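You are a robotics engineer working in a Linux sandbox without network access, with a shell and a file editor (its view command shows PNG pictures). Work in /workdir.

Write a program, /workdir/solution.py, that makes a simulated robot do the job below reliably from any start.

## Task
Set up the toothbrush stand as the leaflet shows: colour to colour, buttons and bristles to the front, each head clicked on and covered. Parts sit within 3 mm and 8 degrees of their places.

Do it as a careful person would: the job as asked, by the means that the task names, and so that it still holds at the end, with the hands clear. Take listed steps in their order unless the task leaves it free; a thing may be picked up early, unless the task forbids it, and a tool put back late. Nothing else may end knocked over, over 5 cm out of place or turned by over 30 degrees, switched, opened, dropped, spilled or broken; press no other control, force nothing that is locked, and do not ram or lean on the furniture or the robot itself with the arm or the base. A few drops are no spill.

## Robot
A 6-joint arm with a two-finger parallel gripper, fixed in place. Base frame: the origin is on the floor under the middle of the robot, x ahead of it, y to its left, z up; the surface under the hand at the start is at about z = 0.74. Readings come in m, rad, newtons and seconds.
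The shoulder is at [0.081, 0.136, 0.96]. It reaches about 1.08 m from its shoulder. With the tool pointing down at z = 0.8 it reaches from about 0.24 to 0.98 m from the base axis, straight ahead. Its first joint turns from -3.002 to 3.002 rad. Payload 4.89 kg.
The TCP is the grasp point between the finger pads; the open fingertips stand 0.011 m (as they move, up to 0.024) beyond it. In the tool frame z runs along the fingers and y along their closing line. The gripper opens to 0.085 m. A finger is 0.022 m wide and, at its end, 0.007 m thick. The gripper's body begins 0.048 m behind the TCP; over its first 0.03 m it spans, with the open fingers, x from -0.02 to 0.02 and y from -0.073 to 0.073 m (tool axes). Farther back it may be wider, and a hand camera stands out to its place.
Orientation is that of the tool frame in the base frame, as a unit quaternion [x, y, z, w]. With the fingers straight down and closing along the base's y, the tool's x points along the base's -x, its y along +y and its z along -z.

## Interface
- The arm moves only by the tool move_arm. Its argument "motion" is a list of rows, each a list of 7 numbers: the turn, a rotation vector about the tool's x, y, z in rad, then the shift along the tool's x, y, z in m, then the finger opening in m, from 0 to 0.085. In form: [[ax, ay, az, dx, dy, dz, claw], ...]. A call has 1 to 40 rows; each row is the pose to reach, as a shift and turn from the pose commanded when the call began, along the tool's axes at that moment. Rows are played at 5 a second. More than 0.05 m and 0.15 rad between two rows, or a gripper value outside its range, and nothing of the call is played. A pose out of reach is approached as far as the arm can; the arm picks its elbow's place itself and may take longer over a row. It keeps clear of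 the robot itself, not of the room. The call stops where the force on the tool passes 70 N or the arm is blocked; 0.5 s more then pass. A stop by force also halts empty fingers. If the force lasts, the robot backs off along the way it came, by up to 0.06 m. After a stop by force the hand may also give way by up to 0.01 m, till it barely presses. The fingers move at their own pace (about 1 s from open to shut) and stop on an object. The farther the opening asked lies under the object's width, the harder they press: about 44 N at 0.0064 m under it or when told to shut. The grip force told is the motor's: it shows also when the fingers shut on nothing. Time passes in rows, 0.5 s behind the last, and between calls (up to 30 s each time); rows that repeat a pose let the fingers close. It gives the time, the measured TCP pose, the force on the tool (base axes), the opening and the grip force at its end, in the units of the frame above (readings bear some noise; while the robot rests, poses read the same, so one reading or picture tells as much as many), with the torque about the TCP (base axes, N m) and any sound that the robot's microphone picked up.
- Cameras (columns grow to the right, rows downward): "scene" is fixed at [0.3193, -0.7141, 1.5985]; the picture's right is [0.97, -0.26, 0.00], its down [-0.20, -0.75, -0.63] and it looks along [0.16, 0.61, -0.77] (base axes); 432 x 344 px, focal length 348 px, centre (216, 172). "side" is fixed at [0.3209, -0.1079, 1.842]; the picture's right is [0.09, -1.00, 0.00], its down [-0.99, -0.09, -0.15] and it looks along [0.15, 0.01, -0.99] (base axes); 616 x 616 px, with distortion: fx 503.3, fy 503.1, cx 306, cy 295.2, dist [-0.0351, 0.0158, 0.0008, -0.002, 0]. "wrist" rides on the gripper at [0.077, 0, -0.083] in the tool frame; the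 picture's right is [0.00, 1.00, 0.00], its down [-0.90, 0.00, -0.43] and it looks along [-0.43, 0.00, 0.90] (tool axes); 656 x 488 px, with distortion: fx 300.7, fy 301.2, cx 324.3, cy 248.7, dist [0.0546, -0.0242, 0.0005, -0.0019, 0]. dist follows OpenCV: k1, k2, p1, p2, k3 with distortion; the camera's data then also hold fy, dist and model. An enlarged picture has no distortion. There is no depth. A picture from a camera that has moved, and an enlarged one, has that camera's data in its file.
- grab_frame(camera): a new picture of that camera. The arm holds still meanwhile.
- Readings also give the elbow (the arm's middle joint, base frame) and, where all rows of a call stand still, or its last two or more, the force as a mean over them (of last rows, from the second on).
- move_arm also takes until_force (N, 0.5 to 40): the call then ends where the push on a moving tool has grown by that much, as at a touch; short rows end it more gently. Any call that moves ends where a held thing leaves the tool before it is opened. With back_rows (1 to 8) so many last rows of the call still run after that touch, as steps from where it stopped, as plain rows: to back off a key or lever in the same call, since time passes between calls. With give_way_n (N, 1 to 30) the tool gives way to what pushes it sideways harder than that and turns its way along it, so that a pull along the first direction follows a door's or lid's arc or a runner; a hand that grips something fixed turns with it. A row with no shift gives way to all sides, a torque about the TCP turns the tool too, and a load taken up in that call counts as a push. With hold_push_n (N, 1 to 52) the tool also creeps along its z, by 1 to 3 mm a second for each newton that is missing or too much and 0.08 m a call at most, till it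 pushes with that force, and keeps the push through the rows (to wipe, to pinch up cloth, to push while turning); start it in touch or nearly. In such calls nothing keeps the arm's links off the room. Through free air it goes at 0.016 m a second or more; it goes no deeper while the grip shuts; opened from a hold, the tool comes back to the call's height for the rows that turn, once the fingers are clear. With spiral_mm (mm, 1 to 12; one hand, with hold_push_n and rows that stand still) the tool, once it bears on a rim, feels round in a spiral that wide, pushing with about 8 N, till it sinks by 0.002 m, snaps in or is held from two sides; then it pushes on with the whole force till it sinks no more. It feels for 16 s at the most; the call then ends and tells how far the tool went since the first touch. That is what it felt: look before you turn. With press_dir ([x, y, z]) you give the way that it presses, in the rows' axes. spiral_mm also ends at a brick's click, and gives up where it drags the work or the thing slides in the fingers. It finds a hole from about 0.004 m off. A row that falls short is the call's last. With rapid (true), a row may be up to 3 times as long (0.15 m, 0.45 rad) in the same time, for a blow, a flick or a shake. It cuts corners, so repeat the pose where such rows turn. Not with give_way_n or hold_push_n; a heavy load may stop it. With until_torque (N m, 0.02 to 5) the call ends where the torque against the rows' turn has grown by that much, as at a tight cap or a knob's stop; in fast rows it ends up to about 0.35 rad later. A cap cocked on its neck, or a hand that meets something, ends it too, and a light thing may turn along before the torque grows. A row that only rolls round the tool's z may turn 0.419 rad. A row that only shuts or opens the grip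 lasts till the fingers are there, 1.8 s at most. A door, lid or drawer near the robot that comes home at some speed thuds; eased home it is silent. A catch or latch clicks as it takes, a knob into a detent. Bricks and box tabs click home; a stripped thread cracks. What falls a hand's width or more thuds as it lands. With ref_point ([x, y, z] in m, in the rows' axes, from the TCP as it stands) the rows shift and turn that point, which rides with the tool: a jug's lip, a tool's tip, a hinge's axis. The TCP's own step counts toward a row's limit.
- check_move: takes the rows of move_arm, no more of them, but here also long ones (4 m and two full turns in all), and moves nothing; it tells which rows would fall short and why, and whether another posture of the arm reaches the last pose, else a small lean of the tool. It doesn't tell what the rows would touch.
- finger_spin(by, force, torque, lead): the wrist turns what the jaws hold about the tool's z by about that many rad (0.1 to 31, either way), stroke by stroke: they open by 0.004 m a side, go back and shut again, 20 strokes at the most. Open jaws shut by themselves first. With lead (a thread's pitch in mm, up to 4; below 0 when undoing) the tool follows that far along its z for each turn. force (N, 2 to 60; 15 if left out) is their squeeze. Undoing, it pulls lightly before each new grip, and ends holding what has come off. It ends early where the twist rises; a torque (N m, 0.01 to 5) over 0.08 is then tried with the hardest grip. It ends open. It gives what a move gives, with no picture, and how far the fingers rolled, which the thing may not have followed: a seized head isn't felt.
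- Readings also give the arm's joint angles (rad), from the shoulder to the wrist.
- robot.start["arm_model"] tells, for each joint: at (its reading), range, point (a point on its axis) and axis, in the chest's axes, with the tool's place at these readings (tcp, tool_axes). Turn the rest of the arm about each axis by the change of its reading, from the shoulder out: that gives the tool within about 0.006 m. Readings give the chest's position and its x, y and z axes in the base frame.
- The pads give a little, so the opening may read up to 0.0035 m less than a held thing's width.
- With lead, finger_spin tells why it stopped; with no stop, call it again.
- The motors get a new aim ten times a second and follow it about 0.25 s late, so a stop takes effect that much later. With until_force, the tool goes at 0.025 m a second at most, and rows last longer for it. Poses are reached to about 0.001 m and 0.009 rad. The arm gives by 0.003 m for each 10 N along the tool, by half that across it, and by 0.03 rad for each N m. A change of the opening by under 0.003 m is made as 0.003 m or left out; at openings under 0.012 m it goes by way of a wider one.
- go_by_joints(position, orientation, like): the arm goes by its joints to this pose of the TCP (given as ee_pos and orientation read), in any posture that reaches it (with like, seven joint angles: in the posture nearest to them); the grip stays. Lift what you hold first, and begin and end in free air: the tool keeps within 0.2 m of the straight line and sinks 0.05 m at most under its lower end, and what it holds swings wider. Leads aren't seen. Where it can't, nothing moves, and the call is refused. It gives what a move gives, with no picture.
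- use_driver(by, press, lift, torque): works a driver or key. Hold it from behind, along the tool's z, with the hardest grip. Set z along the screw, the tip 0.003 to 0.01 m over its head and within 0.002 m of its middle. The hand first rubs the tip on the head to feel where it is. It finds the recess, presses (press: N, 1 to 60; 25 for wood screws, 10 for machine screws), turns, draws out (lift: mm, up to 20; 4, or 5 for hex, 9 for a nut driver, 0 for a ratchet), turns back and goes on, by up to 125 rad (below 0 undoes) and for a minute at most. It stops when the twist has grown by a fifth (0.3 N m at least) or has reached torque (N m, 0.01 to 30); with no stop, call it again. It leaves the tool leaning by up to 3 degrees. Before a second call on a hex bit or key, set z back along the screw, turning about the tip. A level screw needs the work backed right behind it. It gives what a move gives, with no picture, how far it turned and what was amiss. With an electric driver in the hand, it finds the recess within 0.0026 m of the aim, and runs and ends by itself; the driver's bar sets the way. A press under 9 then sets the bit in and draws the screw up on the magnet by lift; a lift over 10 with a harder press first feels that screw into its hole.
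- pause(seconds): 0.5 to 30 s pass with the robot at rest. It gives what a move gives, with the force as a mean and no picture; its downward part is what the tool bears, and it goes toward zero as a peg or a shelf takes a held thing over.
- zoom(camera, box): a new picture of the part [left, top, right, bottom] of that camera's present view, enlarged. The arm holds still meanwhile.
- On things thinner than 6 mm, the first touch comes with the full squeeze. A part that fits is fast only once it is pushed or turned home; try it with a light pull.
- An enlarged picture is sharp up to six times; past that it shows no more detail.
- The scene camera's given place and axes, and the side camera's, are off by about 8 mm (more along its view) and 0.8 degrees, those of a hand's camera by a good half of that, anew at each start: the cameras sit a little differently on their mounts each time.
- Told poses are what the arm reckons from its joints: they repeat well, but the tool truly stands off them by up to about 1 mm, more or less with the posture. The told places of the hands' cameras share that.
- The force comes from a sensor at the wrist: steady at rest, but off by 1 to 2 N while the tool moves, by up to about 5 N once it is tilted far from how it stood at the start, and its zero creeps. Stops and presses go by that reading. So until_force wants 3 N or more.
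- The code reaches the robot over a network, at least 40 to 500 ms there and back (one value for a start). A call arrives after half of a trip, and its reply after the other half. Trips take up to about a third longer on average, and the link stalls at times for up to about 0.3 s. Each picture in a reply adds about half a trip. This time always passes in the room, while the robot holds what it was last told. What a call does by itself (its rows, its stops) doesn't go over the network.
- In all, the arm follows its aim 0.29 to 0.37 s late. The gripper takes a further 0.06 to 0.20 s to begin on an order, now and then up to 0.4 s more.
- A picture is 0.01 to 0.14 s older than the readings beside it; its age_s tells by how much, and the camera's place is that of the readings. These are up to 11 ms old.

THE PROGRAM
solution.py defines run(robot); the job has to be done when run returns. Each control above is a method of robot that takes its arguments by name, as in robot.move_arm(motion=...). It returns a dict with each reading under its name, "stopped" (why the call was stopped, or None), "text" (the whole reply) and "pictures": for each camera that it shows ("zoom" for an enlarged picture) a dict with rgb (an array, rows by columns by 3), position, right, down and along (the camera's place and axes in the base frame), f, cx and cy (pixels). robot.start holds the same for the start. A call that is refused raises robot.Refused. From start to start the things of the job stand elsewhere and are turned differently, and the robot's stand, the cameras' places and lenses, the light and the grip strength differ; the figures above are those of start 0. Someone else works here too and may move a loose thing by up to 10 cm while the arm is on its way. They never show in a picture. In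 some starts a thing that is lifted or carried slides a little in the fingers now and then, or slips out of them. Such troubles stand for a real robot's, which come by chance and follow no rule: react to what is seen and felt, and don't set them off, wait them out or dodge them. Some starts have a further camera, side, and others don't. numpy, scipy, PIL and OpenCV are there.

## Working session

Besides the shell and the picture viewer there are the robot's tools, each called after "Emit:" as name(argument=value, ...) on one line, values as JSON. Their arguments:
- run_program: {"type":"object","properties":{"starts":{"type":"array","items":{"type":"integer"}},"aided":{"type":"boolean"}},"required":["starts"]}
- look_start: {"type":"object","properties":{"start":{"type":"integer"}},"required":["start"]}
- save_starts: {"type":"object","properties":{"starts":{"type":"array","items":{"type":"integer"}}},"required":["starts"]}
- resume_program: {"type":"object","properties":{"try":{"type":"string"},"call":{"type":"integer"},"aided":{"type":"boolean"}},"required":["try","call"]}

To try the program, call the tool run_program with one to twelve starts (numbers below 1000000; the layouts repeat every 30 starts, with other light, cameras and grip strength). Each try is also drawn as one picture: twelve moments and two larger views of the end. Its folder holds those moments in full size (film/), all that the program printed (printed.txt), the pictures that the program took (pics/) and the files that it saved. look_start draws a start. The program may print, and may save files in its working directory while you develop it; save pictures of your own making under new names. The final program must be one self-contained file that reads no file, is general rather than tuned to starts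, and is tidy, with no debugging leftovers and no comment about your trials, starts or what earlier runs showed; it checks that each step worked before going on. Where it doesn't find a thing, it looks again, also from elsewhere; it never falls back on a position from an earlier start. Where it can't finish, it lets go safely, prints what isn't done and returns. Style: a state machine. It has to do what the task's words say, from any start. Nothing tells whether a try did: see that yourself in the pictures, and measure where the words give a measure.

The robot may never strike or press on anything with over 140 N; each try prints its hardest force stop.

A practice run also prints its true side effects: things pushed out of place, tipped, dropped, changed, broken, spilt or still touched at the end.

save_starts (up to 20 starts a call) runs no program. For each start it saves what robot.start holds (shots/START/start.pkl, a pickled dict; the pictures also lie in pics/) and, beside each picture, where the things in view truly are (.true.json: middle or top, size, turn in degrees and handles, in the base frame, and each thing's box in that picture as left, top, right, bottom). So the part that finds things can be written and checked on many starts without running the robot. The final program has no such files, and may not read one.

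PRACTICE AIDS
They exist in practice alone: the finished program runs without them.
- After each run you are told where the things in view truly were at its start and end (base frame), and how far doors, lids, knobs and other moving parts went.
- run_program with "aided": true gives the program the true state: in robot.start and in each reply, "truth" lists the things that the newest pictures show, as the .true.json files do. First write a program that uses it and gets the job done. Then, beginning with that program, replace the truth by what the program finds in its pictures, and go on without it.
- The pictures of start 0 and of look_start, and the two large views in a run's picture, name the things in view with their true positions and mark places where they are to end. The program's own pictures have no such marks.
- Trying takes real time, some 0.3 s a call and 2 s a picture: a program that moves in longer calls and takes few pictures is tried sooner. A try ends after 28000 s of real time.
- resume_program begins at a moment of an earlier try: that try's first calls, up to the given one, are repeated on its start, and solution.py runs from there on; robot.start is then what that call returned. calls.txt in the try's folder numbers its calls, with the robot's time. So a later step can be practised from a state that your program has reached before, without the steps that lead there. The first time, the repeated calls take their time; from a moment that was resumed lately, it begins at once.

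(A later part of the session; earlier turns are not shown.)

Emit:
run_program(starts=[135,137,139,150,152,154])

```text
start 135: the program ran to its end; ended at 692 s after 359 calls; force stops 0; side effects: none; picture: runs/038_start135/film.png
truly, at the start (base frame, m): toothbrush stand middle [0.67, -0.076, 0.754], turned -97.0 degrees; red toothbrush handle middle [0.539, 0.212, 0.818], turned -64.0 degrees; head cover middle [0.626, -0.292, 0.756], turned -114.0 degrees; yellow toothbrush handle middle [0.664, 0.145, 0.818], turned -101.0 degrees; head cover middle [0.541, -0.186, 0.756], turned -86.0 degrees; green toothbrush handle middle [0.581, 0.277, 0.818], turned -87.0 degrees; head cover middle [0.558, -0.318, 0.756], turned 109.0 degrees; blue toothbrush handle middle [0.515, 0.146, 0.818], turned -79.0 degrees; head cover middle [0.571, -0.385, 0.756], turned -111.0 degrees; rinse cup middle [0.525, 0.031, 0.779], turned 137.0 degrees; toothpaste tube middle [0.733, 0.358, 0.8], turned 36.0 degrees; floss pot middle [0.504, -0.115, 0.764], turned -19.0 degrees; rinse cup middle [0.706, -0.493, 0.779], turned -148.0 degrees; red brush head middle [0.705, -0.337, 0.786], turned -105.0 degrees; yellow brush head middle [0.728, -0.252, 0.786], turned -105.0 degrees; green brush head middle [0.693, -0.38, 0.786], turned -105.0 degrees
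truly, at the end (base frame, m): toothbrush stand middle [0.67, -0.076, 0.754], turned -97.0 degrees; red toothbrush handle middle [0.643, 0.012, 0.826], turned -96.0 degrees; head cover middle [0.638, -0.044, 0.941], turned 134.0 degrees; yellow toothbrush handle middle [0.636, -0.044, 0.826], turned -102.0 degrees; head cover middle [0.645, 0.012, 0.941], turned -66.0 degrees; green toothbrush handle middle [0.629, -0.098, 0.826], turned -97.0 degrees; head cover middle [0.63, -0.099, 0.941], turned 117.0 degrees; blue toothbrush handle middle [0.622, -0.155, 0.826], turned -98.0 degrees; head cover middle [0.624, -0.155, 0.942], turned -88.0 degrees; rinse cup middle [0.71, 0.008, 0.787], turned 145.0 degrees; toothpaste tube middle [0.703, -0.055, 0.808], turned -97.0 degrees; floss pot middle [0.697, -0.105, 0.772], turned -71.0 degrees; rinse cup middle [0.688, -0.167, 0.787], turned -125.0 degrees; red brush head middle [0.643, 0.012, 0.919], turned -96.0 degrees; yellow brush head middle [0.636, -0.044, 0.919], turned -97.0 degrees; green brush head middle [0.629, -0.098, 0.919], turned -96.0 degrees
verify: the green handle is off by 0.4 mm and 6 degrees
The stand is set up.

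start 137: the program ran to its end; ended at 904 s after 406 calls; force stops 0; side effects: none; picture: runs/038_start137/film.png
truly, at the start (base frame, m): toothbrush stand middle [0.554, 0.045, 0.754], turned 12.0 degrees; red toothbrush handle middle [0.431, 0.342, 0.818], turned -92.0 degrees; head cover middle [0.379, -0.105, 0.756], turned -26.0 degrees; yellow toothbrush handle middle [0.473, 0.198, 0.818], turned -128.0 degrees; head cover middle [0.348, -0.194, 0.756], turned -70.0 degrees; green toothbrush handle middle [0.379, 0.397, 0.818], turned -85.0 degrees; head cover middle [0.422, -0.193, 0.756], turned 179.0 degrees; blue toothbrush handle middle [0.498, 0.26, 0.818], turned -67.0 degrees; head cover middle [0.487, -0.261, 0.756], turned -59.0 degrees; rinse cup middle [0.564, 0.257, 0.779], turned -78.0 degrees; toothpaste tube middle [0.535, 0.376, 0.8], turned 150.0 degrees; floss pot middle [0.461, -0.412, 0.764], turned 132.0 degrees; rinse cup middle [0.671, -0.108, 0.779], turned -97.0 degrees; red brush head middle [0.586, -0.275, 0.786], turned -97.0 degrees; yellow brush head middle [0.597, -0.187, 0.786], turned -97.0 degrees; green brush head middle [0.58, -0.318, 0.786], turned -97.0 degrees
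truly, at the end (base frame, m): toothbrush stand middle [0.554, 0.045, 0.754], turned 12.0 degrees; red toothbrush handle middle [0.479, -0.009, 0.826], turned 12.0 degrees; head cover middle [0.48, -0.007, 0.941], turned -59.0 degrees; yellow toothbrush handle middle [0.535, 0.003, 0.826], turned 12.0 degrees; head cover middle [0.645, 0.027, 0.942], turned 45.0 degrees; green toothbrush handle middle [0.589, 0.015, 0.826], turned 11.0 degrees; head cover middle [0.535, 0.004, 0.941], turned -34.0 degrees; blue toothbrush handle middle [0.645, 0.025, 0.826], turned 11.0 degrees; head cover middle [0.589, 0.016, 0.941], turned -62.0 degrees; rinse cup middle [0.634, 0.092, 0.787], turned -36.0 degrees; toothpaste tube middle [0.523, 0.069, 0.808], turned -168.0 degrees; floss pot middle [0.573, 0.079, 0.772], turned -171.0 degrees; rinse cup middle [0.462, 0.056, 0.787], turned -99.0 degrees; red brush head middle [0.479, -0.009, 0.919], turned 14.0 degrees; yellow brush head middle [0.535, 0.003, 0.919], turned 13.0 degrees; green brush head middle [0.589, 0.015, 0.919], turned 13.0 degrees
aim: the place for the cover isn't where it was
approach: the cover isn't where it seemed to be
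The stand is set up.

start 139: the program ran to its end; ended at 622 s after 342 calls; force stops 0; side effects: none; picture: runs/038_start139/film.png
truly, at the start (base frame, m): toothbrush stand middle [0.631, -0.005, 0.754], turned -75.0 degrees; red toothbrush handle middle [0.646, 0.317, 0.818], turned -81.0 degrees; head cover middle [0.492, -0.13, 0.756], turned -98.0 degrees; yellow toothbrush handle middle [0.606, 0.211, 0.818], turned -108.0 degrees; head cover middle [0.447, -0.145, 0.756], turned -100.0 degrees; green toothbrush handle middle [0.457, 0.259, 0.818], turned -52.0 degrees; head cover middle [0.473, -0.235, 0.756], turned -65.0 degrees; blue toothbrush handle middle [0.546, 0.213, 0.818], turned -82.0 degrees; head cover middle [0.559, -0.247, 0.756], turned 142.0 degrees; rinse cup middle [0.771, 0.194, 0.779], turned 157.0 degrees; toothpaste tube middle [0.499, 0.023, 0.8], turned -78.0 degrees; floss pot middle [0.799, -0.164, 0.764], turned 54.0 degrees; rinse cup middle [0.75, -0.332, 0.779], turned -94.0 degrees; red brush head middle [0.645, -0.297, 0.786], turned -93.0 degrees; yellow brush head middle [0.65, -0.209, 0.786], turned -93.0 degrees; green brush head middle [0.642, -0.341, 0.786], turned -93.0 degrees
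truly, at the end (base frame, m): toothbrush stand middle [0.631, -0.005, 0.754], turned -75.0 degrees; red toothbrush handle middle [0.573, 0.067, 0.826], turned -75.0 degrees; head cover middle [0.575, 0.068, 0.941], turned -68.0 degrees; yellow toothbrush handle middle [0.587, 0.012, 0.826], turned -76.0 degrees; head cover middle [0.589, 0.012, 0.941], turned -54.0 degrees; green toothbrush handle middle [0.602, -0.041, 0.826], turned -74.0 degrees; head cover middle [0.619, -0.096, 0.941], turned -5.0 degrees; blue toothbrush handle middle [0.617, -0.096, 0.826], turned -76.0 degrees; head cover middle [0.604, -0.042, 0.941], turned 171.0 degrees; rinse cup middle [0.637, 0.088, 0.787], turned 156.0 degrees; toothpaste tube middle [0.653, 0.027, 0.808], turned -74.0 degrees; floss pot middle [0.667, -0.022, 0.772], turned 24.0 degrees; rinse cup middle [0.683, -0.082, 0.787], turned -79.0 degrees; red brush head middle [0.573, 0.067, 0.919], turned -73.0 degrees; yellow brush head middle [0.587, 0.012, 0.919], turned -74.0 degrees; green brush head middle [0.602, -0.041, 0.919], turned -73.0 degrees
The stand is set up.

start 150: the program ran to its end; ended at 707 s after 345 calls; force stops 0; side effects: none; picture: runs/038_start150/film.png
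truly, at the start (base frame, m): toothbrush stand middle [0.543, -0.132, 0.754], turned -102.0 degrees; red toothbrush handle middle [0.398, 0.15, 0.818], turned -45.0 degrees; head cover middle [0.389, -0.216, 0.756], turned -54.0 degrees; yellow toothbrush handle middle [0.404, -0.028, 0.818], turned -137.0 degrees; head cover middle [0.512, -0.392, 0.756], turned -89.0 degrees; green toothbrush handle middle [0.496, 0.261, 0.818], turned -67.0 degrees; head cover middle [0.44, -0.311, 0.756], turned -91.0 degrees; blue toothbrush handle middle [0.493, 0.052, 0.818], turned -107.0 degrees; head cover middle [0.347, -0.439, 0.756], turned -84.0 degrees; rinse cup middle [0.396, 0.28, 0.779], turned -42.0 degrees; toothpaste tube middle [0.631, 0.109, 0.8], turned -4.0 degrees; floss pot middle [0.404, -0.135, 0.764], turned -158.0 degrees; rinse cup middle [0.51, -0.476, 0.779], turned 94.0 degrees; red brush head middle [0.702, -0.354, 0.786], turned -79.0 degrees; yellow brush head middle [0.685, -0.268, 0.786], turned -79.0 degrees; green brush head middle [0.71, -0.398, 0.786], turned -79.0 degrees
truly, at the end (base frame, m): toothbrush stand middle [0.543, -0.132, 0.754], turned -102.0 degrees; red toothbrush handle middle [0.525, -0.042, 0.826], turned -100.0 degrees; head cover middle [0.526, -0.042, 0.942], turned 9.0 degrees; yellow toothbrush handle middle [0.513, -0.097, 0.826], turned -102.0 degrees; head cover middle [0.503, -0.151, 0.941], turned -26.0 degrees; green toothbrush handle middle [0.502, -0.151, 0.826], turned -102.0 degrees; head cover middle [0.514, -0.097, 0.941], turned -43.0 degrees; blue toothbrush handle middle [0.49, -0.206, 0.826], turned -103.0 degrees; head cover middle [0.492, -0.206, 0.941], turned -20.0 degrees; rinse cup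 middle [0.555, -0.224, 0.787], turned -97.0 degrees; toothpaste tube middle [0.579, -0.113, 0.808], turned -101.0 degrees; floss pot middle [0.568, -0.163, 0.772], turned 160.0 degrees; rinse cup middle [0.591, -0.052, 0.787], turned 128.0 degrees; red brush head middle [0.525, -0.042, 0.92], turned -100.0 degrees; yellow brush head middle [0.513, -0.097, 0.919], turned -102.0 degrees; green brush head middle [0.502, -0.151, 0.919], turned -102.0 degrees
The stand is set up.

start 152: the program ran to its end; ended at 750 s after 353 calls; force stops 0; side effects: none; picture: runs/038_start152/film.png
truly, at the start (base frame, m): toothbrush stand middle [0.601, -0.035, 0.754], turned 147.0 degrees; red toothbrush handle middle [0.582, 0.206, 0.818], turned -88.0 degrees; head cover middle [0.46, -0.236, 0.756], turned -87.0 degrees; yellow toothbrush handle middle [0.667, 0.131, 0.818], turned -127.0 degrees; head cover middle [0.405, -0.223, 0.756], turned -26.0 degrees; green toothbrush handle middle [0.638, 0.311, 0.818], turned -29.0 degrees; head cover middle [0.47, -0.325, 0.756], turned 92.0 degrees; blue toothbrush handle middle [0.439, 0.17, 0.818], turned -106.0 degrees; head cover middle [0.478, -0.414, 0.756], turned -60.0 degrees; rinse cup middle [0.817, 0.197, 0.779], turned -145.0 degrees; toothpaste tube middle [0.56, 0.28, 0.8], turned 26.0 degrees; floss pot middle [0.749, -0.225, 0.764], turned -25.0 degrees; rinse cup middle [0.638, -0.42, 0.779], turned 168.0 degrees; red brush head middle [0.626, -0.285, 0.786], turned -79.0 degrees; yellow brush head middle [0.609, -0.199, 0.786], turned -79.0 degrees; green brush head middle [0.635, -0.328, 0.786], turned -79.0 degrees
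truly, at the end (base frame, m): toothbrush stand middle [0.601, -0.035, 0.754], turned 147.0 degrees; red toothbrush handle middle [0.692, -0.05, 0.826], turned 147.0 degrees; head cover middle [0.691, -0.051, 0.942], turned -135.0 degrees; yellow toothbrush handle middle [0.645, -0.019, 0.826], turned 147.0 degrees; head cover middle [0.644, -0.02, 0.941], turned 106.0 degrees; green toothbrush handle middle [0.599, 0.011, 0.826], turned 149.0 degrees; head cover middle [0.598, 0.009, 0.941], turned 163.0 degrees; blue toothbrush handle middle [0.552, 0.042, 0.826], turned 144.0 degrees; head cover middle [0.551, 0.04, 0.941], turned 71.0 degrees; rinse cup middle [0.659, -0.109, 0.787], turned -164.0 degrees; toothpaste tube middle [0.606, -0.074, 0.808], turned -33.0 degrees; floss pot middle [0.564, -0.047, 0.772], turned 137.0 degrees; rinse cup middle [0.511, -0.012, 0.787], turned -166.0 degrees; red brush head middle [0.692, -0.05, 0.92], turned 147.0 degrees; yellow brush head middle [0.645, -0.019, 0.919], turned 148.0 degrees; green brush head middle [0.599, 0.011, 0.919], turned 148.0 degrees
The stand is set up.

start 154: the program ran to its end; ended at 760 s after 369 calls; force stops 0; side effects: none; picture: runs/038_start154/film.png
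truly, at the start (base frame, m): toothbrush stand middle [0.697, -0.12, 0.754], turned -86.0 degrees; red toothbrush handle middle [0.591, 0.153, 0.818], turned -68.0 degrees; head cover middle [0.645, -0.3, 0.756], turned 97.0 degrees; yellow toothbrush handle middle [0.746, 0.104, 0.818], turned -147.0 degrees; head cover middle [0.511, -0.329, 0.756], turned -90.0 degrees; green toothbrush handle middle [0.704, 0.171, 0.818], turned -36.0 degrees; head cover middle [0.634, -0.357, 0.756], turned -98.0 degrees; blue toothbrush handle middle [0.622, 0.062, 0.818], turned -101.0 degrees; head cover middle [0.596, -0.499, 0.756], turned -105.0 degrees; rinse cup middle [0.542, -0.152, 0.779], turned -129.0 degrees; toothpaste tube middle [0.708, 0.328, 0.8], turned 133.0 degrees; floss pot middle [0.81, -0.259, 0.764], turned 20.0 degrees; rinse cup middle [0.813, -0.427, 0.779], turned -138.0 degrees; red brush head middle [0.738, -0.427, 0.786], turned -89.0 degrees; yellow brush head middle [0.736, -0.339, 0.786], turned -89.0 degrees; green brush head middle [0.739, -0.471, 0.786], turned -89.0 degrees
truly, at the end (base frame, m): toothbrush stand middle [0.697, -0.121, 0.754], turned -86.0 degrees; red toothbrush handle middle [0.654, -0.04, 0.826], turned -85.0 degrees; head cover middle [0.656, -0.04, 0.941], turned -124.0 degrees; yellow toothbrush handle middle [0.658, -0.095, 0.826], turned -87.0 degrees; head cover middle [0.663, -0.152, 0.941], turned -41.0 degrees; green toothbrush handle middle [0.661, -0.151, 0.826], turned -86.0 degrees; head cover middle [0.659, -0.094, 0.942], turned -95.0 degrees; blue toothbrush handle middle [0.666, -0.207, 0.826], turned -87.0 degrees; head cover middle [0.667, -0.206, 0.941], turned -86.0 degrees; rinse cup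 middle [0.721, -0.031, 0.787], turned -111.0 degrees; toothpaste tube middle [0.725, -0.094, 0.808], turned 94.0 degrees; floss pot middle [0.728, -0.143, 0.772], turned -21.0 degrees; rinse cup middle [0.732, -0.206, 0.787], turned -135.0 degrees; red brush head middle [0.654, -0.04, 0.919], turned -85.0 degrees; yellow brush head middle [0.658, -0.095, 0.919], turned -85.0 degrees; green brush head middle [0.661, -0.151, 0.919], turned -84.0 degrees
approach: the cup isn't where it seemed to be
The stand is set up.
```

```bash
cd /workdir && md5sum solution.py /tmp/final_v2.py runs/038_*/solution.py && ls runs | tail -8 && tail -n 5 runs/038_*/printed.txt && tail -n 135 runs/038_start137/calls.txt | awk '{printf "%s:%s:%s ",$1,$2,substr($4,1,4)}'
```

```text
db0aade5ebee27ee406ae8855b097559  solution.py
db0aade5ebee27ee406ae8855b097559  /tmp/final_v2.py
db0aade5ebee27ee406ae8855b097559  runs/038_start135/solution.py
db0aade5ebee27ee406ae8855b097559  runs/038_start137/solution.py
db0aade5ebee27ee406ae8855b097559  runs/038_start139/solution.py
db0aade5ebee27ee406ae8855b097559  runs/038_start150/solution.py
db0aade5ebee27ee406ae8855b097559  runs/038_start152/solution.py
db0aade5ebee27ee406ae8855b097559  runs/038_start154/solution.py
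037_start56
037_start59
038_start135
038_start137
038_start139
038_start150
038_start152
038_start154
==> runs/038_start135/printed.txt <==
verify: the green handle is off by 0.4 mm and 6 degrees
The stand is set up.

==> runs/038_start137/printed.txt <==
aim: the place for the cover isn't where it was
approach: the cover isn't where it seemed to be
The stand is set up.

==> runs/038_start139/printed.txt <==
The stand is set up.

==> runs/038_start150/printed.txt <==
The stand is set up.

==> runs/038_start152/printed.txt <==
The stand is set up.

==> runs/038_start154/printed.txt <==
approach: the cup isn't where it seemed to be
The stand is set up.
272:592.9:move 273:594.4:move 274:595.9:move 275:597.4:move 276:598.8:move 277:601.1:move 278:603.2:move 279:603.5:zoom 280:605.6:move 281:606.0:zoom 282:613.2:move 283:615.2:move 284:615.6:grab 285:616.5:zoom 286:626.4:move 287:629.1:move 288:631.0:move 289:632.6:move 290:636.6:move 291:637.0:zoom 292:639.0:move 293:639.4:zoom 294:645.4:move 295:647.0:move 296:649.1:move 297:649.5:zoom 298:654.8:move 299:655.1:grab 300:655.9:zoom 301:663.8:move 302:666.5:move 303:668.3:move 304:670.0:move 305:675.9:move 306:678.0:move 307:678.4:zoom 308:680.3:move 309:680.7:zoom 310:686.7:move 311:688.4:move 312:690.4:move 313:690.8:zoom 314:698.5:move 315:700.2:move 316:700.6:grab 317:701.4:zoom 318:703.8:move 319:706.5:move 320:708.6:move 321:710.2:move 322:715.1:move 323:715.5:zoom 324:717.5:move 325:717.9:zoom 326:723.7:move 327:725.6:move 328:727.7:move 329:728.0:zoom 330:734.3:move 331:734.6:grab 332:735.3:zoom 333:741.4:move 334:744.1:move 335:746.6:move 336:748.3:move 337:753.9:move 338:758.5:move 339:758.9:zoom 340:763.1:move 341:763.5:zoom 342:765.4:move 343:769.1:move 344:771.0:move 345:773.0:move 346:778.6:move 347:779.0:grab 348:782.1:move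 349:782.5:grab 350:785.4:move 351:785.8:grab 352:788.5:move 353:788.9:grab 354:791.9:move 355:792.3:grab 356:795.4:move 357:795.8:grab 358:798.8:move 359:799.2:grab 360:805.9:move 361:806.3:grab 362:811.0:move 363:811.3:grab 364:814.5:move 365:814.9:grab 366:817.9:move 367:818.2:grab 368:821.0:move 369:821.3:grab 370:824.2:move 371:824.6:grab 372:827.8:move 373:828.1:grab 374:831.1:move 375:831.5:grab 376:834.1:move 377:834.5:grab 378:837.8:move 379:838.2:grab 380:841.2:move 381:841.5:grab 382:844.7:move 383:845.1:grab 384:849.3:move 385:849.7:grab 386:858.6:move 387:859.0:grab 388:859.7:zoom 389:862.8:move 390:865.5:move 391:867.4:move 392:869.1:move 393:874.5:move 394:874.9:zoom 395:876.9:move 396:877.3:zoom 397:883.2:move 398:885.0:move 399:887.1:move 400:887.5:zoom 401:893.0:move 402:896.0:move 403:896.4:grab 404:900.0:move 405:900.5:grab 406:903.5:move 
```

View /workdir/runs/038_start137/film.png

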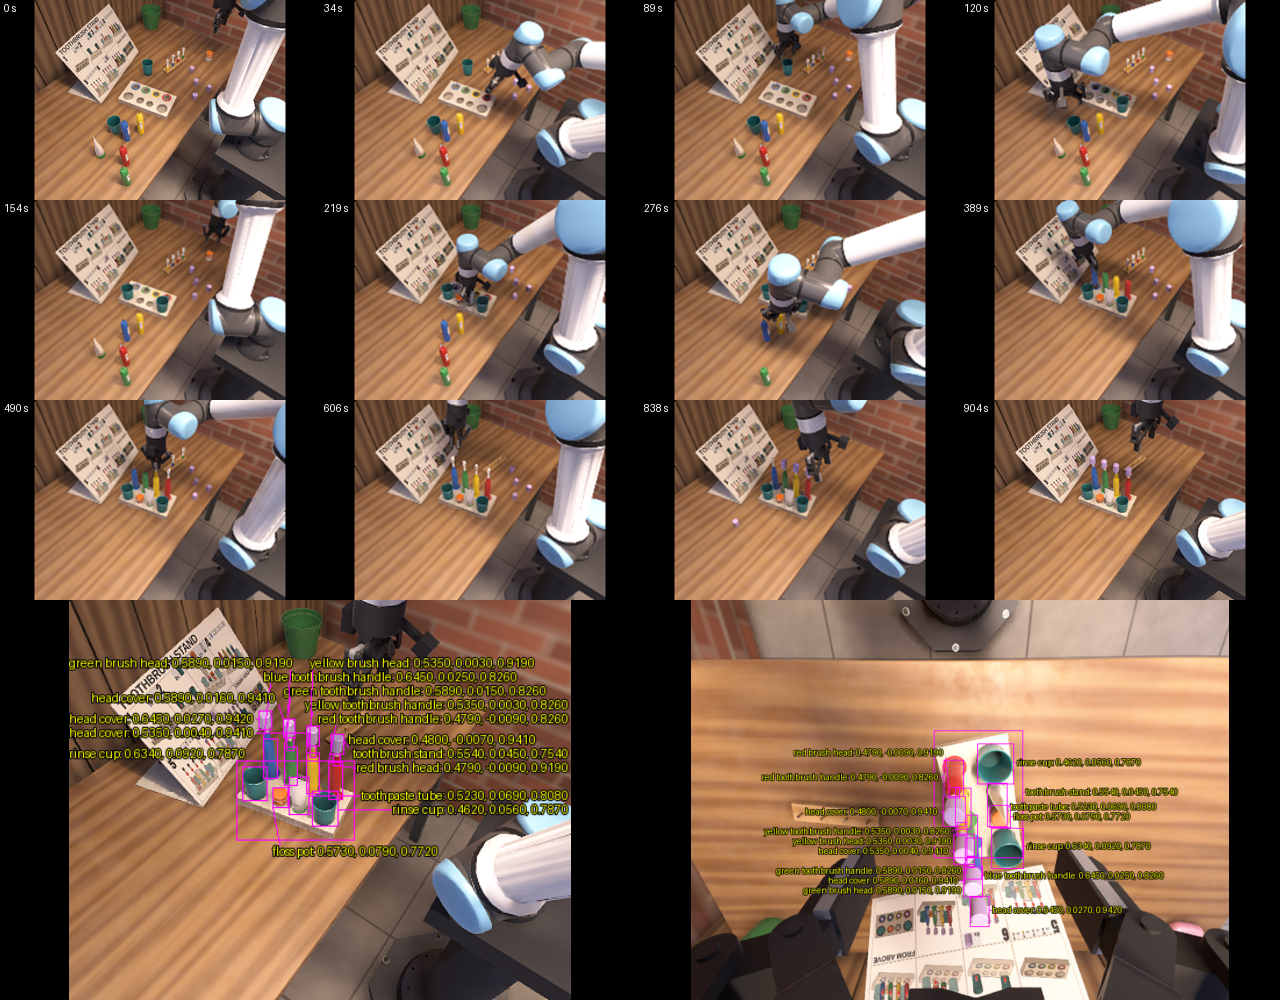

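```bash
cd /workdir && ls runs/038_start137/pics/*.png | tail -42 | xargs -n1 basename | tr '\n' ' '; python3 - <<'E'
import glob,cv2,numpy as np
fs=sorted(glob.glob('runs/038_start137/pics/*.png'))
def num(f): return int(f.split('/')[-1][:3])
# pictures in call order: match to the picture calls
calls=[l.split() for l in open('runs/038_start137/calls.txt')]
pc=[int(c[0]) for c in calls if c[3] in('zoom','grab_frame')]
own=[f for f in fs if num(f)>0]
print(len(pc),len(own))
m=dict(zip(pc,own)); ims=[]
for k in (339,341,385,387,388,394,396,400,403):
    im=cv2.resize(cv2.imread(m[k]),(437,325),interpolation=cv2.INTER_AREA); cv2.putText(im,str(k),(5,22),0,.8,(0,0,255),2); ims.append(im)
cv2.imwrite('/tmp/m137.png',np.vstack([np.hstack(ims[i:i+3]) for i in(0,3,6)]))
E
```

```text
340_zoom.png 342_wrist.png 343_zoom.png 351_zoom.png 353_zoom.png 357_zoom.png 360_wrist.png 361_zoom.png 368_zoom.png 370_zoom.png 374_zoom.png 376_wrist.png 377_zoom.png 385_zoom.png 387_zoom.png 393_wrist.png 395_wrist.png 397_wrist.png 399_wrist.png 401_wrist.png 404_wrist.png 406_wrist.png 408_wrist.png 410_wrist.png 412_wrist.png 414_wrist.png 416_wrist.png 418_wrist.png 420_wrist.png 422_wrist.png 424_wrist.png 427_wrist.png 429_wrist.png 431_wrist.png 433_wrist.png 435_wrist.png 436_zoom.png 442_zoom.png 444_zoom.png 449_zoom.png 452_wrist.png 454_wrist.png 138 138
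```

View /tmp/m137.png

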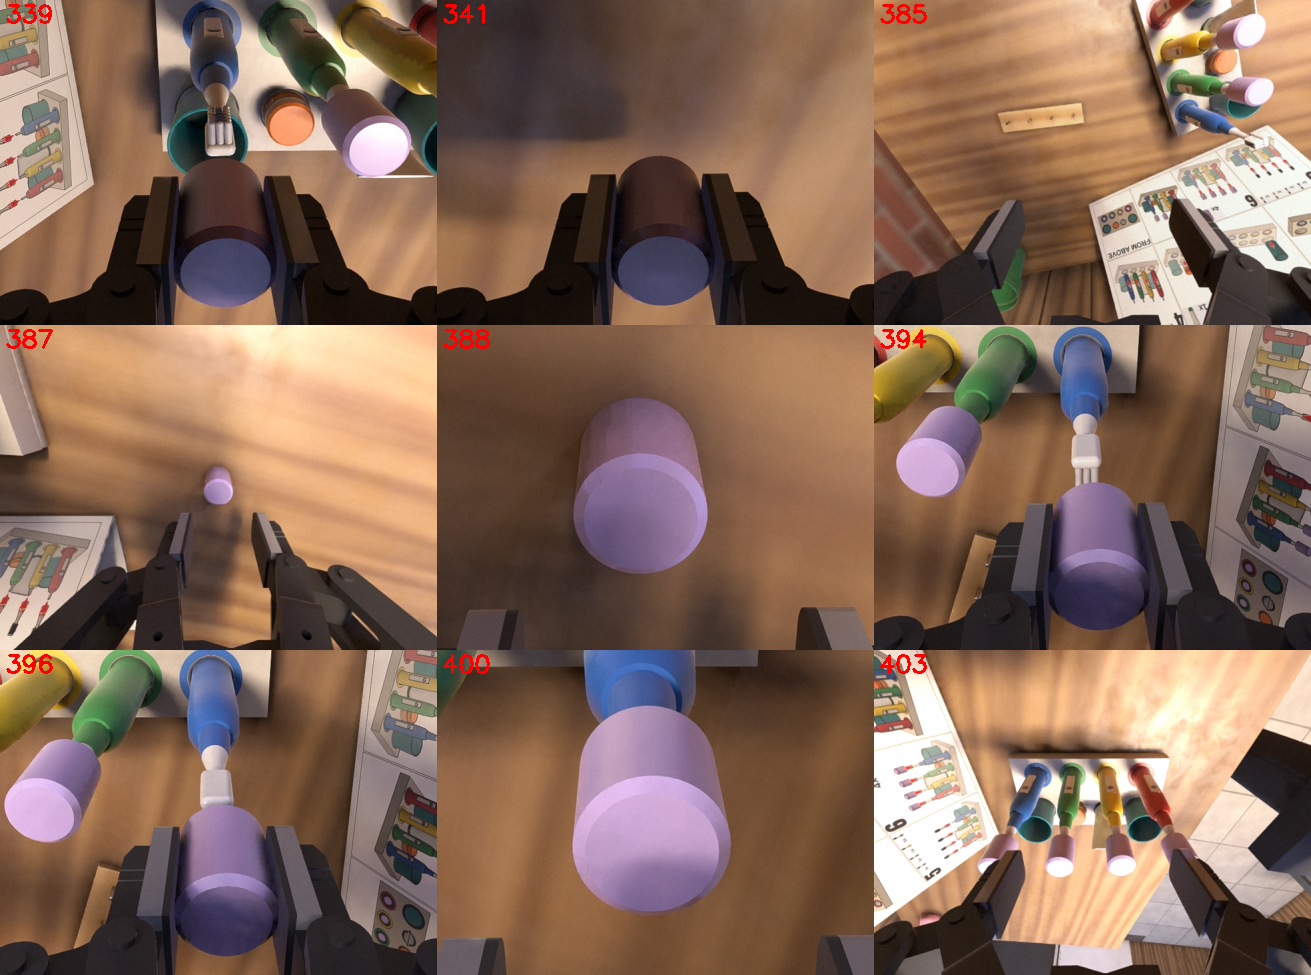

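Emit:
run_program(starts=[147,148,156,158,160,162,164])

```text
start 147: the program ran to its end; ended at 610 s after 345 calls; force stops 0; side effects: none; picture: runs/039_start147/film.png
truly, at the start (base frame, m): toothbrush stand middle [0.657, -0.105, 0.754], turned -80.0 degrees; red toothbrush handle middle [0.587, 0.163, 0.818], turned -87.0 degrees; head cover middle [0.511, -0.152, 0.756], turned -60.0 degrees; yellow toothbrush handle middle [0.677, 0.112, 0.818], turned -94.0 degrees; head cover middle [0.62, -0.418, 0.756], turned 11.0 degrees; green toothbrush handle middle [0.603, 0.262, 0.818], turned -69.0 degrees; head cover middle [0.612, -0.292, 0.756], turned -90.0 degrees; blue toothbrush handle middle [0.523, 0.097, 0.818], turned -91.0 degrees; head cover middle [0.601, -0.477, 0.756], turned -109.0 degrees; rinse cup middle [0.809, -0.003, 0.779], turned -18.0 degrees; toothpaste tube middle [0.733, 0.276, 0.8], turned -70.0 degrees; floss pot middle [0.903, -0.233, 0.764], turned 125.0 degrees; rinse cup middle [0.798, -0.196, 0.779], turned -134.0 degrees; red brush head middle [0.693, -0.434, 0.786], turned -89.0 degrees; yellow brush head middle [0.692, -0.346, 0.786], turned -89.0 degrees; green brush head middle [0.693, -0.478, 0.786], turned -89.0 degrees
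truly, at the end (base frame, m): toothbrush stand middle [0.657, -0.105, 0.754], turned -80.0 degrees; red toothbrush handle middle [0.606, -0.029, 0.826], turned -80.0 degrees; head cover middle [0.608, -0.028, 0.942], turned 70.0 degrees; yellow toothbrush handle middle [0.616, -0.084, 0.826], turned -81.0 degrees; head cover middle [0.627, -0.139, 0.941], turned -54.0 degrees; green toothbrush handle middle [0.625, -0.139, 0.826], turned -80.0 degrees; head cover middle [0.617, -0.084, 0.941], turned -35.0 degrees; blue toothbrush handle middle [0.635, -0.194, 0.826], turned -81.0 degrees; head cover middle [0.636, -0.194, 0.941], turned -53.0 degrees; rinse cup middle [0.702, -0.186, 0.787], turned -39.0 degrees; toothpaste tube middle [0.682, -0.075, 0.808], turned -80.0 degrees; floss pot middle [0.692, -0.124, 0.772], turned 90.0 degrees; rinse cup middle [0.672, -0.013, 0.787], turned -123.0 degrees; red brush head middle [0.606, -0.028, 0.92], turned -79.0 degrees; yellow brush head middle [0.616, -0.084, 0.919], turned -78.0 degrees; green brush head middle [0.626, -0.139, 0.919], turned -78.0 degrees
The stand is set up.

start 148: the program ran to its end; ended at 782 s after 368 calls; force stops 0; side effects: none; picture: runs/039_start148/film.png
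truly, at the start (base frame, m): toothbrush stand middle [0.581, -0.003, 0.754], turned -108.0 degrees; red toothbrush handle middle [0.501, 0.241, 0.818], turned -109.0 degrees; head cover middle [0.397, -0.2, 0.756], turned -115.0 degrees; yellow toothbrush handle middle [0.424, 0.08, 0.818], turned -85.0 degrees; head cover middle [0.454, -0.206, 0.756], turned -78.0 degrees; green toothbrush handle middle [0.602, 0.283, 0.818], turned -44.0 degrees; head cover middle [0.496, -0.289, 0.756], turned -74.0 degrees; blue toothbrush handle middle [0.542, 0.189, 0.818], turned -65.0 degrees; head cover middle [0.442, -0.317, 0.756], turned -69.0 degrees; rinse cup middle [0.487, 0.323, 0.779], turned 18.0 degrees; toothpaste tube middle [0.603, 0.21, 0.8], turned 171.0 degrees; floss pot middle [0.583, -0.305, 0.764], turned -109.0 degrees; rinse cup middle [0.529, -0.219, 0.779], turned -151.0 degrees; red brush head middle [0.723, -0.184, 0.786], turned -88.0 degrees; yellow brush head middle [0.719, -0.096, 0.786], turned -88.0 degrees; green brush head middle [0.724, -0.228, 0.786], turned -88.0 degrees
truly, at the end (base frame, m): toothbrush stand middle [0.581, -0.003, 0.754], turned -108.0 degrees; red toothbrush handle middle [0.571, 0.088, 0.826], turned -107.0 degrees; head cover middle [0.555, 0.035, 0.941], turned -103.0 degrees; yellow toothbrush handle middle [0.554, 0.035, 0.826], turned -108.0 degrees; head cover middle [0.572, 0.088, 0.941], turned -51.0 degrees; green toothbrush handle middle [0.537, -0.018, 0.826], turned -107.0 degrees; head cover middle [0.538, -0.019, 0.941], turned -78.0 degrees; blue toothbrush handle middle [0.52, -0.071, 0.826], turned -107.0 degrees; head cover middle [0.522, -0.072, 0.942], turned -56.0 degrees; rinse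 cup middle [0.583, -0.096, 0.787], turned -45.0 degrees; toothpaste tube middle [0.617, 0.011, 0.808], turned -108.0 degrees; floss pot middle [0.602, -0.036, 0.772], turned -158.0 degrees; rinse cup middle [0.636, 0.072, 0.787], turned -124.0 degrees; red brush head middle [0.571, 0.088, 0.919], turned -108.0 degrees; yellow brush head middle [0.554, 0.035, 0.919], turned -107.0 degrees; green brush head middle [0.537, -0.018, 0.919], turned -108.0 degrees
approach: the cup isn't where it seemed to be
The stand is set up.

start 156: the program ran to its end; ended at 704 s after 368 calls; force stops 0; side effects: none; picture: runs/039_start156/film.png
truly, at the start (base frame, m): toothbrush stand middle [0.559, 0.011, 0.754], turned -100.0 degrees; red toothbrush handle middle [0.398, 0.165, 0.818], turned -72.0 degrees; head cover middle [0.518, -0.23, 0.756], turned -82.0 degrees; yellow toothbrush handle middle [0.524, 0.213, 0.818], turned -134.0 degrees; head cover middle [0.582, -0.272, 0.756], turned -116.0 degrees; green toothbrush handle middle [0.596, 0.323, 0.818], turned -64.0 degrees; head cover middle [0.416, -0.263, 0.756], turned -99.0 degrees; blue toothbrush handle middle [0.432, 0.103, 0.818], turned -101.0 degrees; head cover middle [0.437, -0.41, 0.756], turned -127.0 degrees; rinse cup middle [0.809, 0.242, 0.779], turned 115.0 degrees; toothpaste tube middle [0.689, 0.178, 0.8], turned 93.0 degrees; floss pot middle [0.52, -0.367, 0.764], turned 96.0 degrees; rinse cup middle [0.615, -0.376, 0.779], turned 6.0 degrees; red brush head middle [0.717, -0.184, 0.786], turned -102.0 degrees; yellow brush head middle [0.735, -0.098, 0.786], turned -102.0 degrees; green brush head middle [0.708, -0.227, 0.786], turned -102.0 degrees
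truly, at the end (base frame, m): toothbrush stand middle [0.559, 0.01, 0.754], turned -100.0 degrees; red toothbrush handle middle [0.537, 0.1, 0.826], turned -101.0 degrees; head cover middle [0.539, 0.1, 0.941], turned -2.0 degrees; yellow toothbrush handle middle [0.527, 0.045, 0.826], turned -100.0 degrees; head cover middle [0.528, 0.045, 0.941], turned -82.0 degrees; green toothbrush handle middle [0.517, -0.01, 0.826], turned -100.0 degrees; head cover middle [0.519, -0.011, 0.942], turned -18.0 degrees; blue toothbrush handle middle [0.507, -0.066, 0.826], turned -103.0 degrees; head cover middle [0.509, -0.066, 0.942], turned -17.0 degrees; rinse cup middle [0.604, 0.091, 0.787], turned 91.0 degrees; toothpaste tube middle [0.593, 0.03, 0.808], turned -100.0 degrees; floss pot middle [0.584, -0.02, 0.772], turned 57.0 degrees; rinse cup middle [0.572, -0.081, 0.787], turned 26.0 degrees; red brush head middle [0.537, 0.099, 0.919], turned -99.0 degrees; yellow brush head middle [0.527, 0.045, 0.919], turned -99.0 degrees; green brush head middle [0.517, -0.01, 0.919], turned -100.0 degrees
grasp: the fingers didn't shut on the cover
The stand is set up.

start 158: the program ran to its end; ended at 686 s after 345 calls; force stops 0; side effects: none; picture: runs/039_start158/film.png
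truly, at the start (base frame, m): toothbrush stand middle [0.621, -0.038, 0.754], turned -86.0 degrees; red toothbrush handle middle [0.636, 0.206, 0.818], turned -60.0 degrees; head cover middle [0.64, -0.264, 0.756], turned -60.0 degrees; yellow toothbrush handle middle [0.779, 0.115, 0.818], turned -130.0 degrees; head cover middle [0.559, -0.278, 0.756], turned 11.0 degrees; green toothbrush handle middle [0.583, 0.264, 0.818], turned -95.0 degrees; head cover middle [0.678, -0.213, 0.756], turned 88.0 degrees; blue toothbrush handle middle [0.511, 0.116, 0.818], turned -108.0 degrees; head cover middle [0.652, -0.371, 0.756], turned -93.0 degrees; rinse cup middle [0.787, 0.024, 0.779], turned -35.0 degrees; toothpaste tube middle [0.721, 0.197, 0.8], turned -5.0 degrees; floss pot middle [0.502, -0.193, 0.764], turned -8.0 degrees; rinse cup middle [0.884, -0.378, 0.779], turned -15.0 degrees; red brush head middle [0.789, -0.297, 0.786], turned -72.0 degrees; yellow brush head middle [0.761, -0.213, 0.786], turned -72.0 degrees; green brush head middle [0.802, -0.339, 0.786], turned -72.0 degrees
truly, at the end (base frame, m): toothbrush stand middle [0.621, -0.038, 0.754], turned -86.0 degrees; red toothbrush handle middle [0.578, 0.043, 0.826], turned -85.0 degrees; head cover middle [0.583, -0.013, 0.941], turned -26.0 degrees; yellow toothbrush handle middle [0.581, -0.013, 0.826], turned -86.0 degrees; head cover middle [0.588, -0.068, 0.941], turned 61.0 degrees; green toothbrush handle middle [0.586, -0.069, 0.826], turned -87.0 degrees; head cover middle [0.579, 0.043, 0.941], turned 167.0 degrees; blue toothbrush handle middle [0.59, -0.125, 0.826], turned -87.0 degrees; head cover middle [0.592, -0.125, 0.941], turned -44.0 degrees; rinse cup middle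 [0.644, 0.052, 0.787], turned -15.0 degrees; toothpaste tube middle [0.649, -0.01, 0.808], turned -85.0 degrees; floss pot middle [0.653, -0.061, 0.772], turned -33.0 degrees; rinse cup middle [0.657, -0.124, 0.787], turned -10.0 degrees; red brush head middle [0.578, 0.043, 0.919], turned -83.0 degrees; yellow brush head middle [0.581, -0.013, 0.919], turned -85.0 degrees; green brush head middle [0.586, -0.069, 0.919], turned -85.0 degrees
The stand is set up.

start 160: the program ran to its end; ended at 665 s after 357 calls; force stops 0; side effects: none; picture: runs/039_start160/film.png
truly, at the start (base frame, m): toothbrush stand middle [0.644, -0.01, 0.754], turned -87.0 degrees; red toothbrush handle middle [0.486, 0.232, 0.818], turned -82.0 degrees; head cover middle [0.568, -0.218, 0.756], turned -91.0 degrees; yellow toothbrush handle middle [0.671, 0.222, 0.818], turned -123.0 degrees; head cover middle [0.454, -0.126, 0.756], turned -124.0 degrees; green toothbrush handle middle [0.596, 0.243, 0.818], turned -82.0 degrees; head cover middle [0.523, -0.209, 0.756], turned -58.0 degrees; blue toothbrush handle middle [0.477, 0.15, 0.818], turned -131.0 degrees; head cover middle [0.607, -0.394, 0.756], turned 174.0 degrees; rinse cup middle [0.47, 0.071, 0.779], turned 97.0 degrees; toothpaste tube middle [0.445, 0.342, 0.8], turned -87.0 degrees; floss pot middle [0.627, -0.465, 0.764], turned -115.0 degrees; rinse cup middle [0.747, -0.328, 0.779], turned 38.0 degrees; red brush head middle [0.823, -0.272, 0.786], turned -89.0 degrees; yellow brush head middle [0.822, -0.184, 0.786], turned -89.0 degrees; green brush head middle [0.824, -0.316, 0.786], turned -89.0 degrees
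truly, at the end (base frame, m): toothbrush stand middle [0.644, -0.01, 0.754], turned -87.0 degrees; red toothbrush handle middle [0.601, 0.071, 0.826], turned -86.0 degrees; head cover middle [0.603, 0.071, 0.941], turned -58.0 degrees; yellow toothbrush handle middle [0.605, 0.016, 0.826], turned -86.0 degrees; head cover middle [0.607, 0.016, 0.941], turned 164.0 degrees; green toothbrush handle middle [0.608, -0.04, 0.826], turned -87.0 degrees; head cover middle [0.61, -0.04, 0.941], turned -10.0 degrees; blue toothbrush handle middle [0.611, -0.096, 0.826], turned -86.0 degrees; head cover middle [0.613, -0.095, 0.941], turned -169.0 degrees; rinse cup middle [0.668, 0.08, 0.787], turned 131.0 degrees; toothpaste tube middle [0.672, 0.017, 0.808], turned -86.0 degrees; floss pot middle [0.675, -0.034, 0.772], turned -142.0 degrees; rinse cup middle [0.679, -0.096, 0.787], turned 43.0 degrees; red brush head middle [0.601, 0.071, 0.919], turned -86.0 degrees; yellow brush head middle [0.605, 0.016, 0.919], turned -87.0 degrees; green brush head middle [0.608, -0.04, 0.919], turned -86.0 degrees
approach: the cup isn't where it seemed to be
The stand is set up.

start 162: the program ran to its end; ended at 691 s after 366 calls; force stops 0; side effects: none; picture: runs/039_start162/film.png
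truly, at the start (base frame, m): toothbrush stand middle [0.639, 0.0, 0.754], turned -91.0 degrees; red toothbrush handle middle [0.54, 0.269, 0.818], turned -85.0 degrees; head cover middle [0.528, -0.164, 0.756], turned -64.0 degrees; yellow toothbrush handle middle [0.753, 0.098, 0.818], turned -121.0 degrees; head cover middle [0.611, -0.288, 0.756], turned -82.0 degrees; green toothbrush handle middle [0.756, 0.22, 0.818], turned -42.0 degrees; head cover middle [0.61, -0.347, 0.756], turned -26.0 degrees; blue toothbrush handle middle [0.498, 0.202, 0.818], turned -98.0 degrees; head cover middle [0.497, -0.38, 0.756], turned -91.0 degrees; rinse cup middle [0.627, 0.296, 0.779], turned -131.0 degrees; toothpaste tube middle [0.814, 0.306, 0.8], turned -33.0 degrees; floss pot middle [0.525, -0.044, 0.764], turned -58.0 degrees; rinse cup middle [0.729, -0.437, 0.779], turned 126.0 degrees; red brush head middle [0.76, -0.298, 0.786], turned -127.0 degrees; yellow brush head middle [0.813, -0.227, 0.786], turned -127.0 degrees; green brush head middle [0.733, -0.333, 0.786], turned -127.0 degrees
truly, at the end (base frame, m): toothbrush stand middle [0.639, 0.0, 0.754], turned -91.0 degrees; red toothbrush handle middle [0.604, 0.085, 0.826], turned -92.0 degrees; head cover middle [0.605, 0.084, 0.941], turned 8.0 degrees; yellow toothbrush handle middle [0.603, 0.028, 0.826], turned -91.0 degrees; head cover middle [0.604, 0.028, 0.941], turned -8.0 degrees; green toothbrush handle middle [0.601, -0.028, 0.826], turned -90.0 degrees; head cover middle [0.603, -0.028, 0.941], turned -118.0 degrees; blue toothbrush handle middle [0.601, -0.083, 0.826], turned -92.0 degrees; head cover middle [0.602, -0.084, 0.941], turned -77.0 degrees; rinse cup middle [0.671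, 0.087, 0.787], turned -118.0 degrees; toothpaste tube middle [0.67, 0.024, 0.808], turned -92.0 degrees; floss pot middle [0.669, -0.027, 0.772], turned -118.0 degrees; rinse cup middle [0.668, -0.089, 0.787], turned 155.0 degrees; red brush head middle [0.604, 0.085, 0.919], turned -90.0 degrees; yellow brush head middle [0.603, 0.028, 0.919], turned -91.0 degrees; green brush head middle [0.601, -0.027, 0.919], turned -91.0 degrees
grasp: the fingers didn't shut on the cover
The stand is set up.

start 164: the program ran to its end; ended at 692 s after 342 calls; force stops 0; side effects: none; picture: runs/039_start164/film.png
truly, at the start (base frame, m): toothbrush stand middle [0.727, -0.137, 0.754], turned -90.0 degrees; red toothbrush handle middle [0.551, -0.017, 0.818], turned -76.0 degrees; head cover middle [0.545, -0.278, 0.756], turned -106.0 degrees; yellow toothbrush handle middle [0.701, 0.045, 0.818], turned -102.0 degrees; head cover middle [0.597, -0.361, 0.756], turned 134.0 degrees; green toothbrush handle middle [0.755, 0.22, 0.818], turned -103.0 degrees; head cover middle [0.646, -0.433, 0.756], turned -63.0 degrees; blue toothbrush handle middle [0.603, 0.006, 0.818], turned -86.0 degrees; head cover middle [0.698, -0.496, 0.756], turned 153.0 degrees; rinse cup middle [0.775, 0.054, 0.779], turned -177.0 degrees; toothpaste tube middle [0.669, 0.111, 0.8], turned 126.0 degrees; floss pot middle [0.661, -0.363, 0.764], turned 6.0 degrees; rinse cup middle [0.592, -0.094, 0.779], turned 31.0 degrees; red brush head middle [0.792, -0.434, 0.786], turned -85.0 degrees; yellow brush head middle [0.785, -0.346, 0.786], turned -85.0 degrees; green brush head middle [0.796, -0.478, 0.786], turned -85.0 degrees
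truly, at the end (base frame, m): toothbrush stand middle [0.727, -0.137, 0.754], turned -90.0 degrees; red toothbrush handle middle [0.69, -0.054, 0.826], turned -89.0 degrees; head cover middle [0.691, -0.054, 0.942], turned -60.0 degrees; yellow toothbrush handle middle [0.69, -0.109, 0.826], turned -90.0 degrees; head cover middle [0.692, -0.11, 0.942], turned -165.0 degrees; green toothbrush handle middle [0.691, -0.165, 0.826], turned -91.0 degrees; head cover middle [0.693, -0.165, 0.942], turned -17.0 degrees; blue toothbrush handle middle [0.691, -0.222, 0.826], turned -87.0 degrees; head cover middle [0.693, -0.222, 0.941], turned -161.0 degrees; rinse cup middle [0.758, -0.225, 0.787], turned -176.0 degrees; toothpaste tube middle [0.758, -0.112, 0.808], turned -89.0 degrees; floss pot middle [0.757, -0.163, 0.772], turned -19.0 degrees; rinse cup middle [0.757, -0.049, 0.787], turned 46.0 degrees; red brush head middle [0.69, -0.054, 0.919], turned -88.0 degrees; yellow brush head middle [0.69, -0.109, 0.919], turned -89.0 degrees; green brush head middle [0.691, -0.165, 0.919], turned -87.0 degrees
The stand is set up.
```

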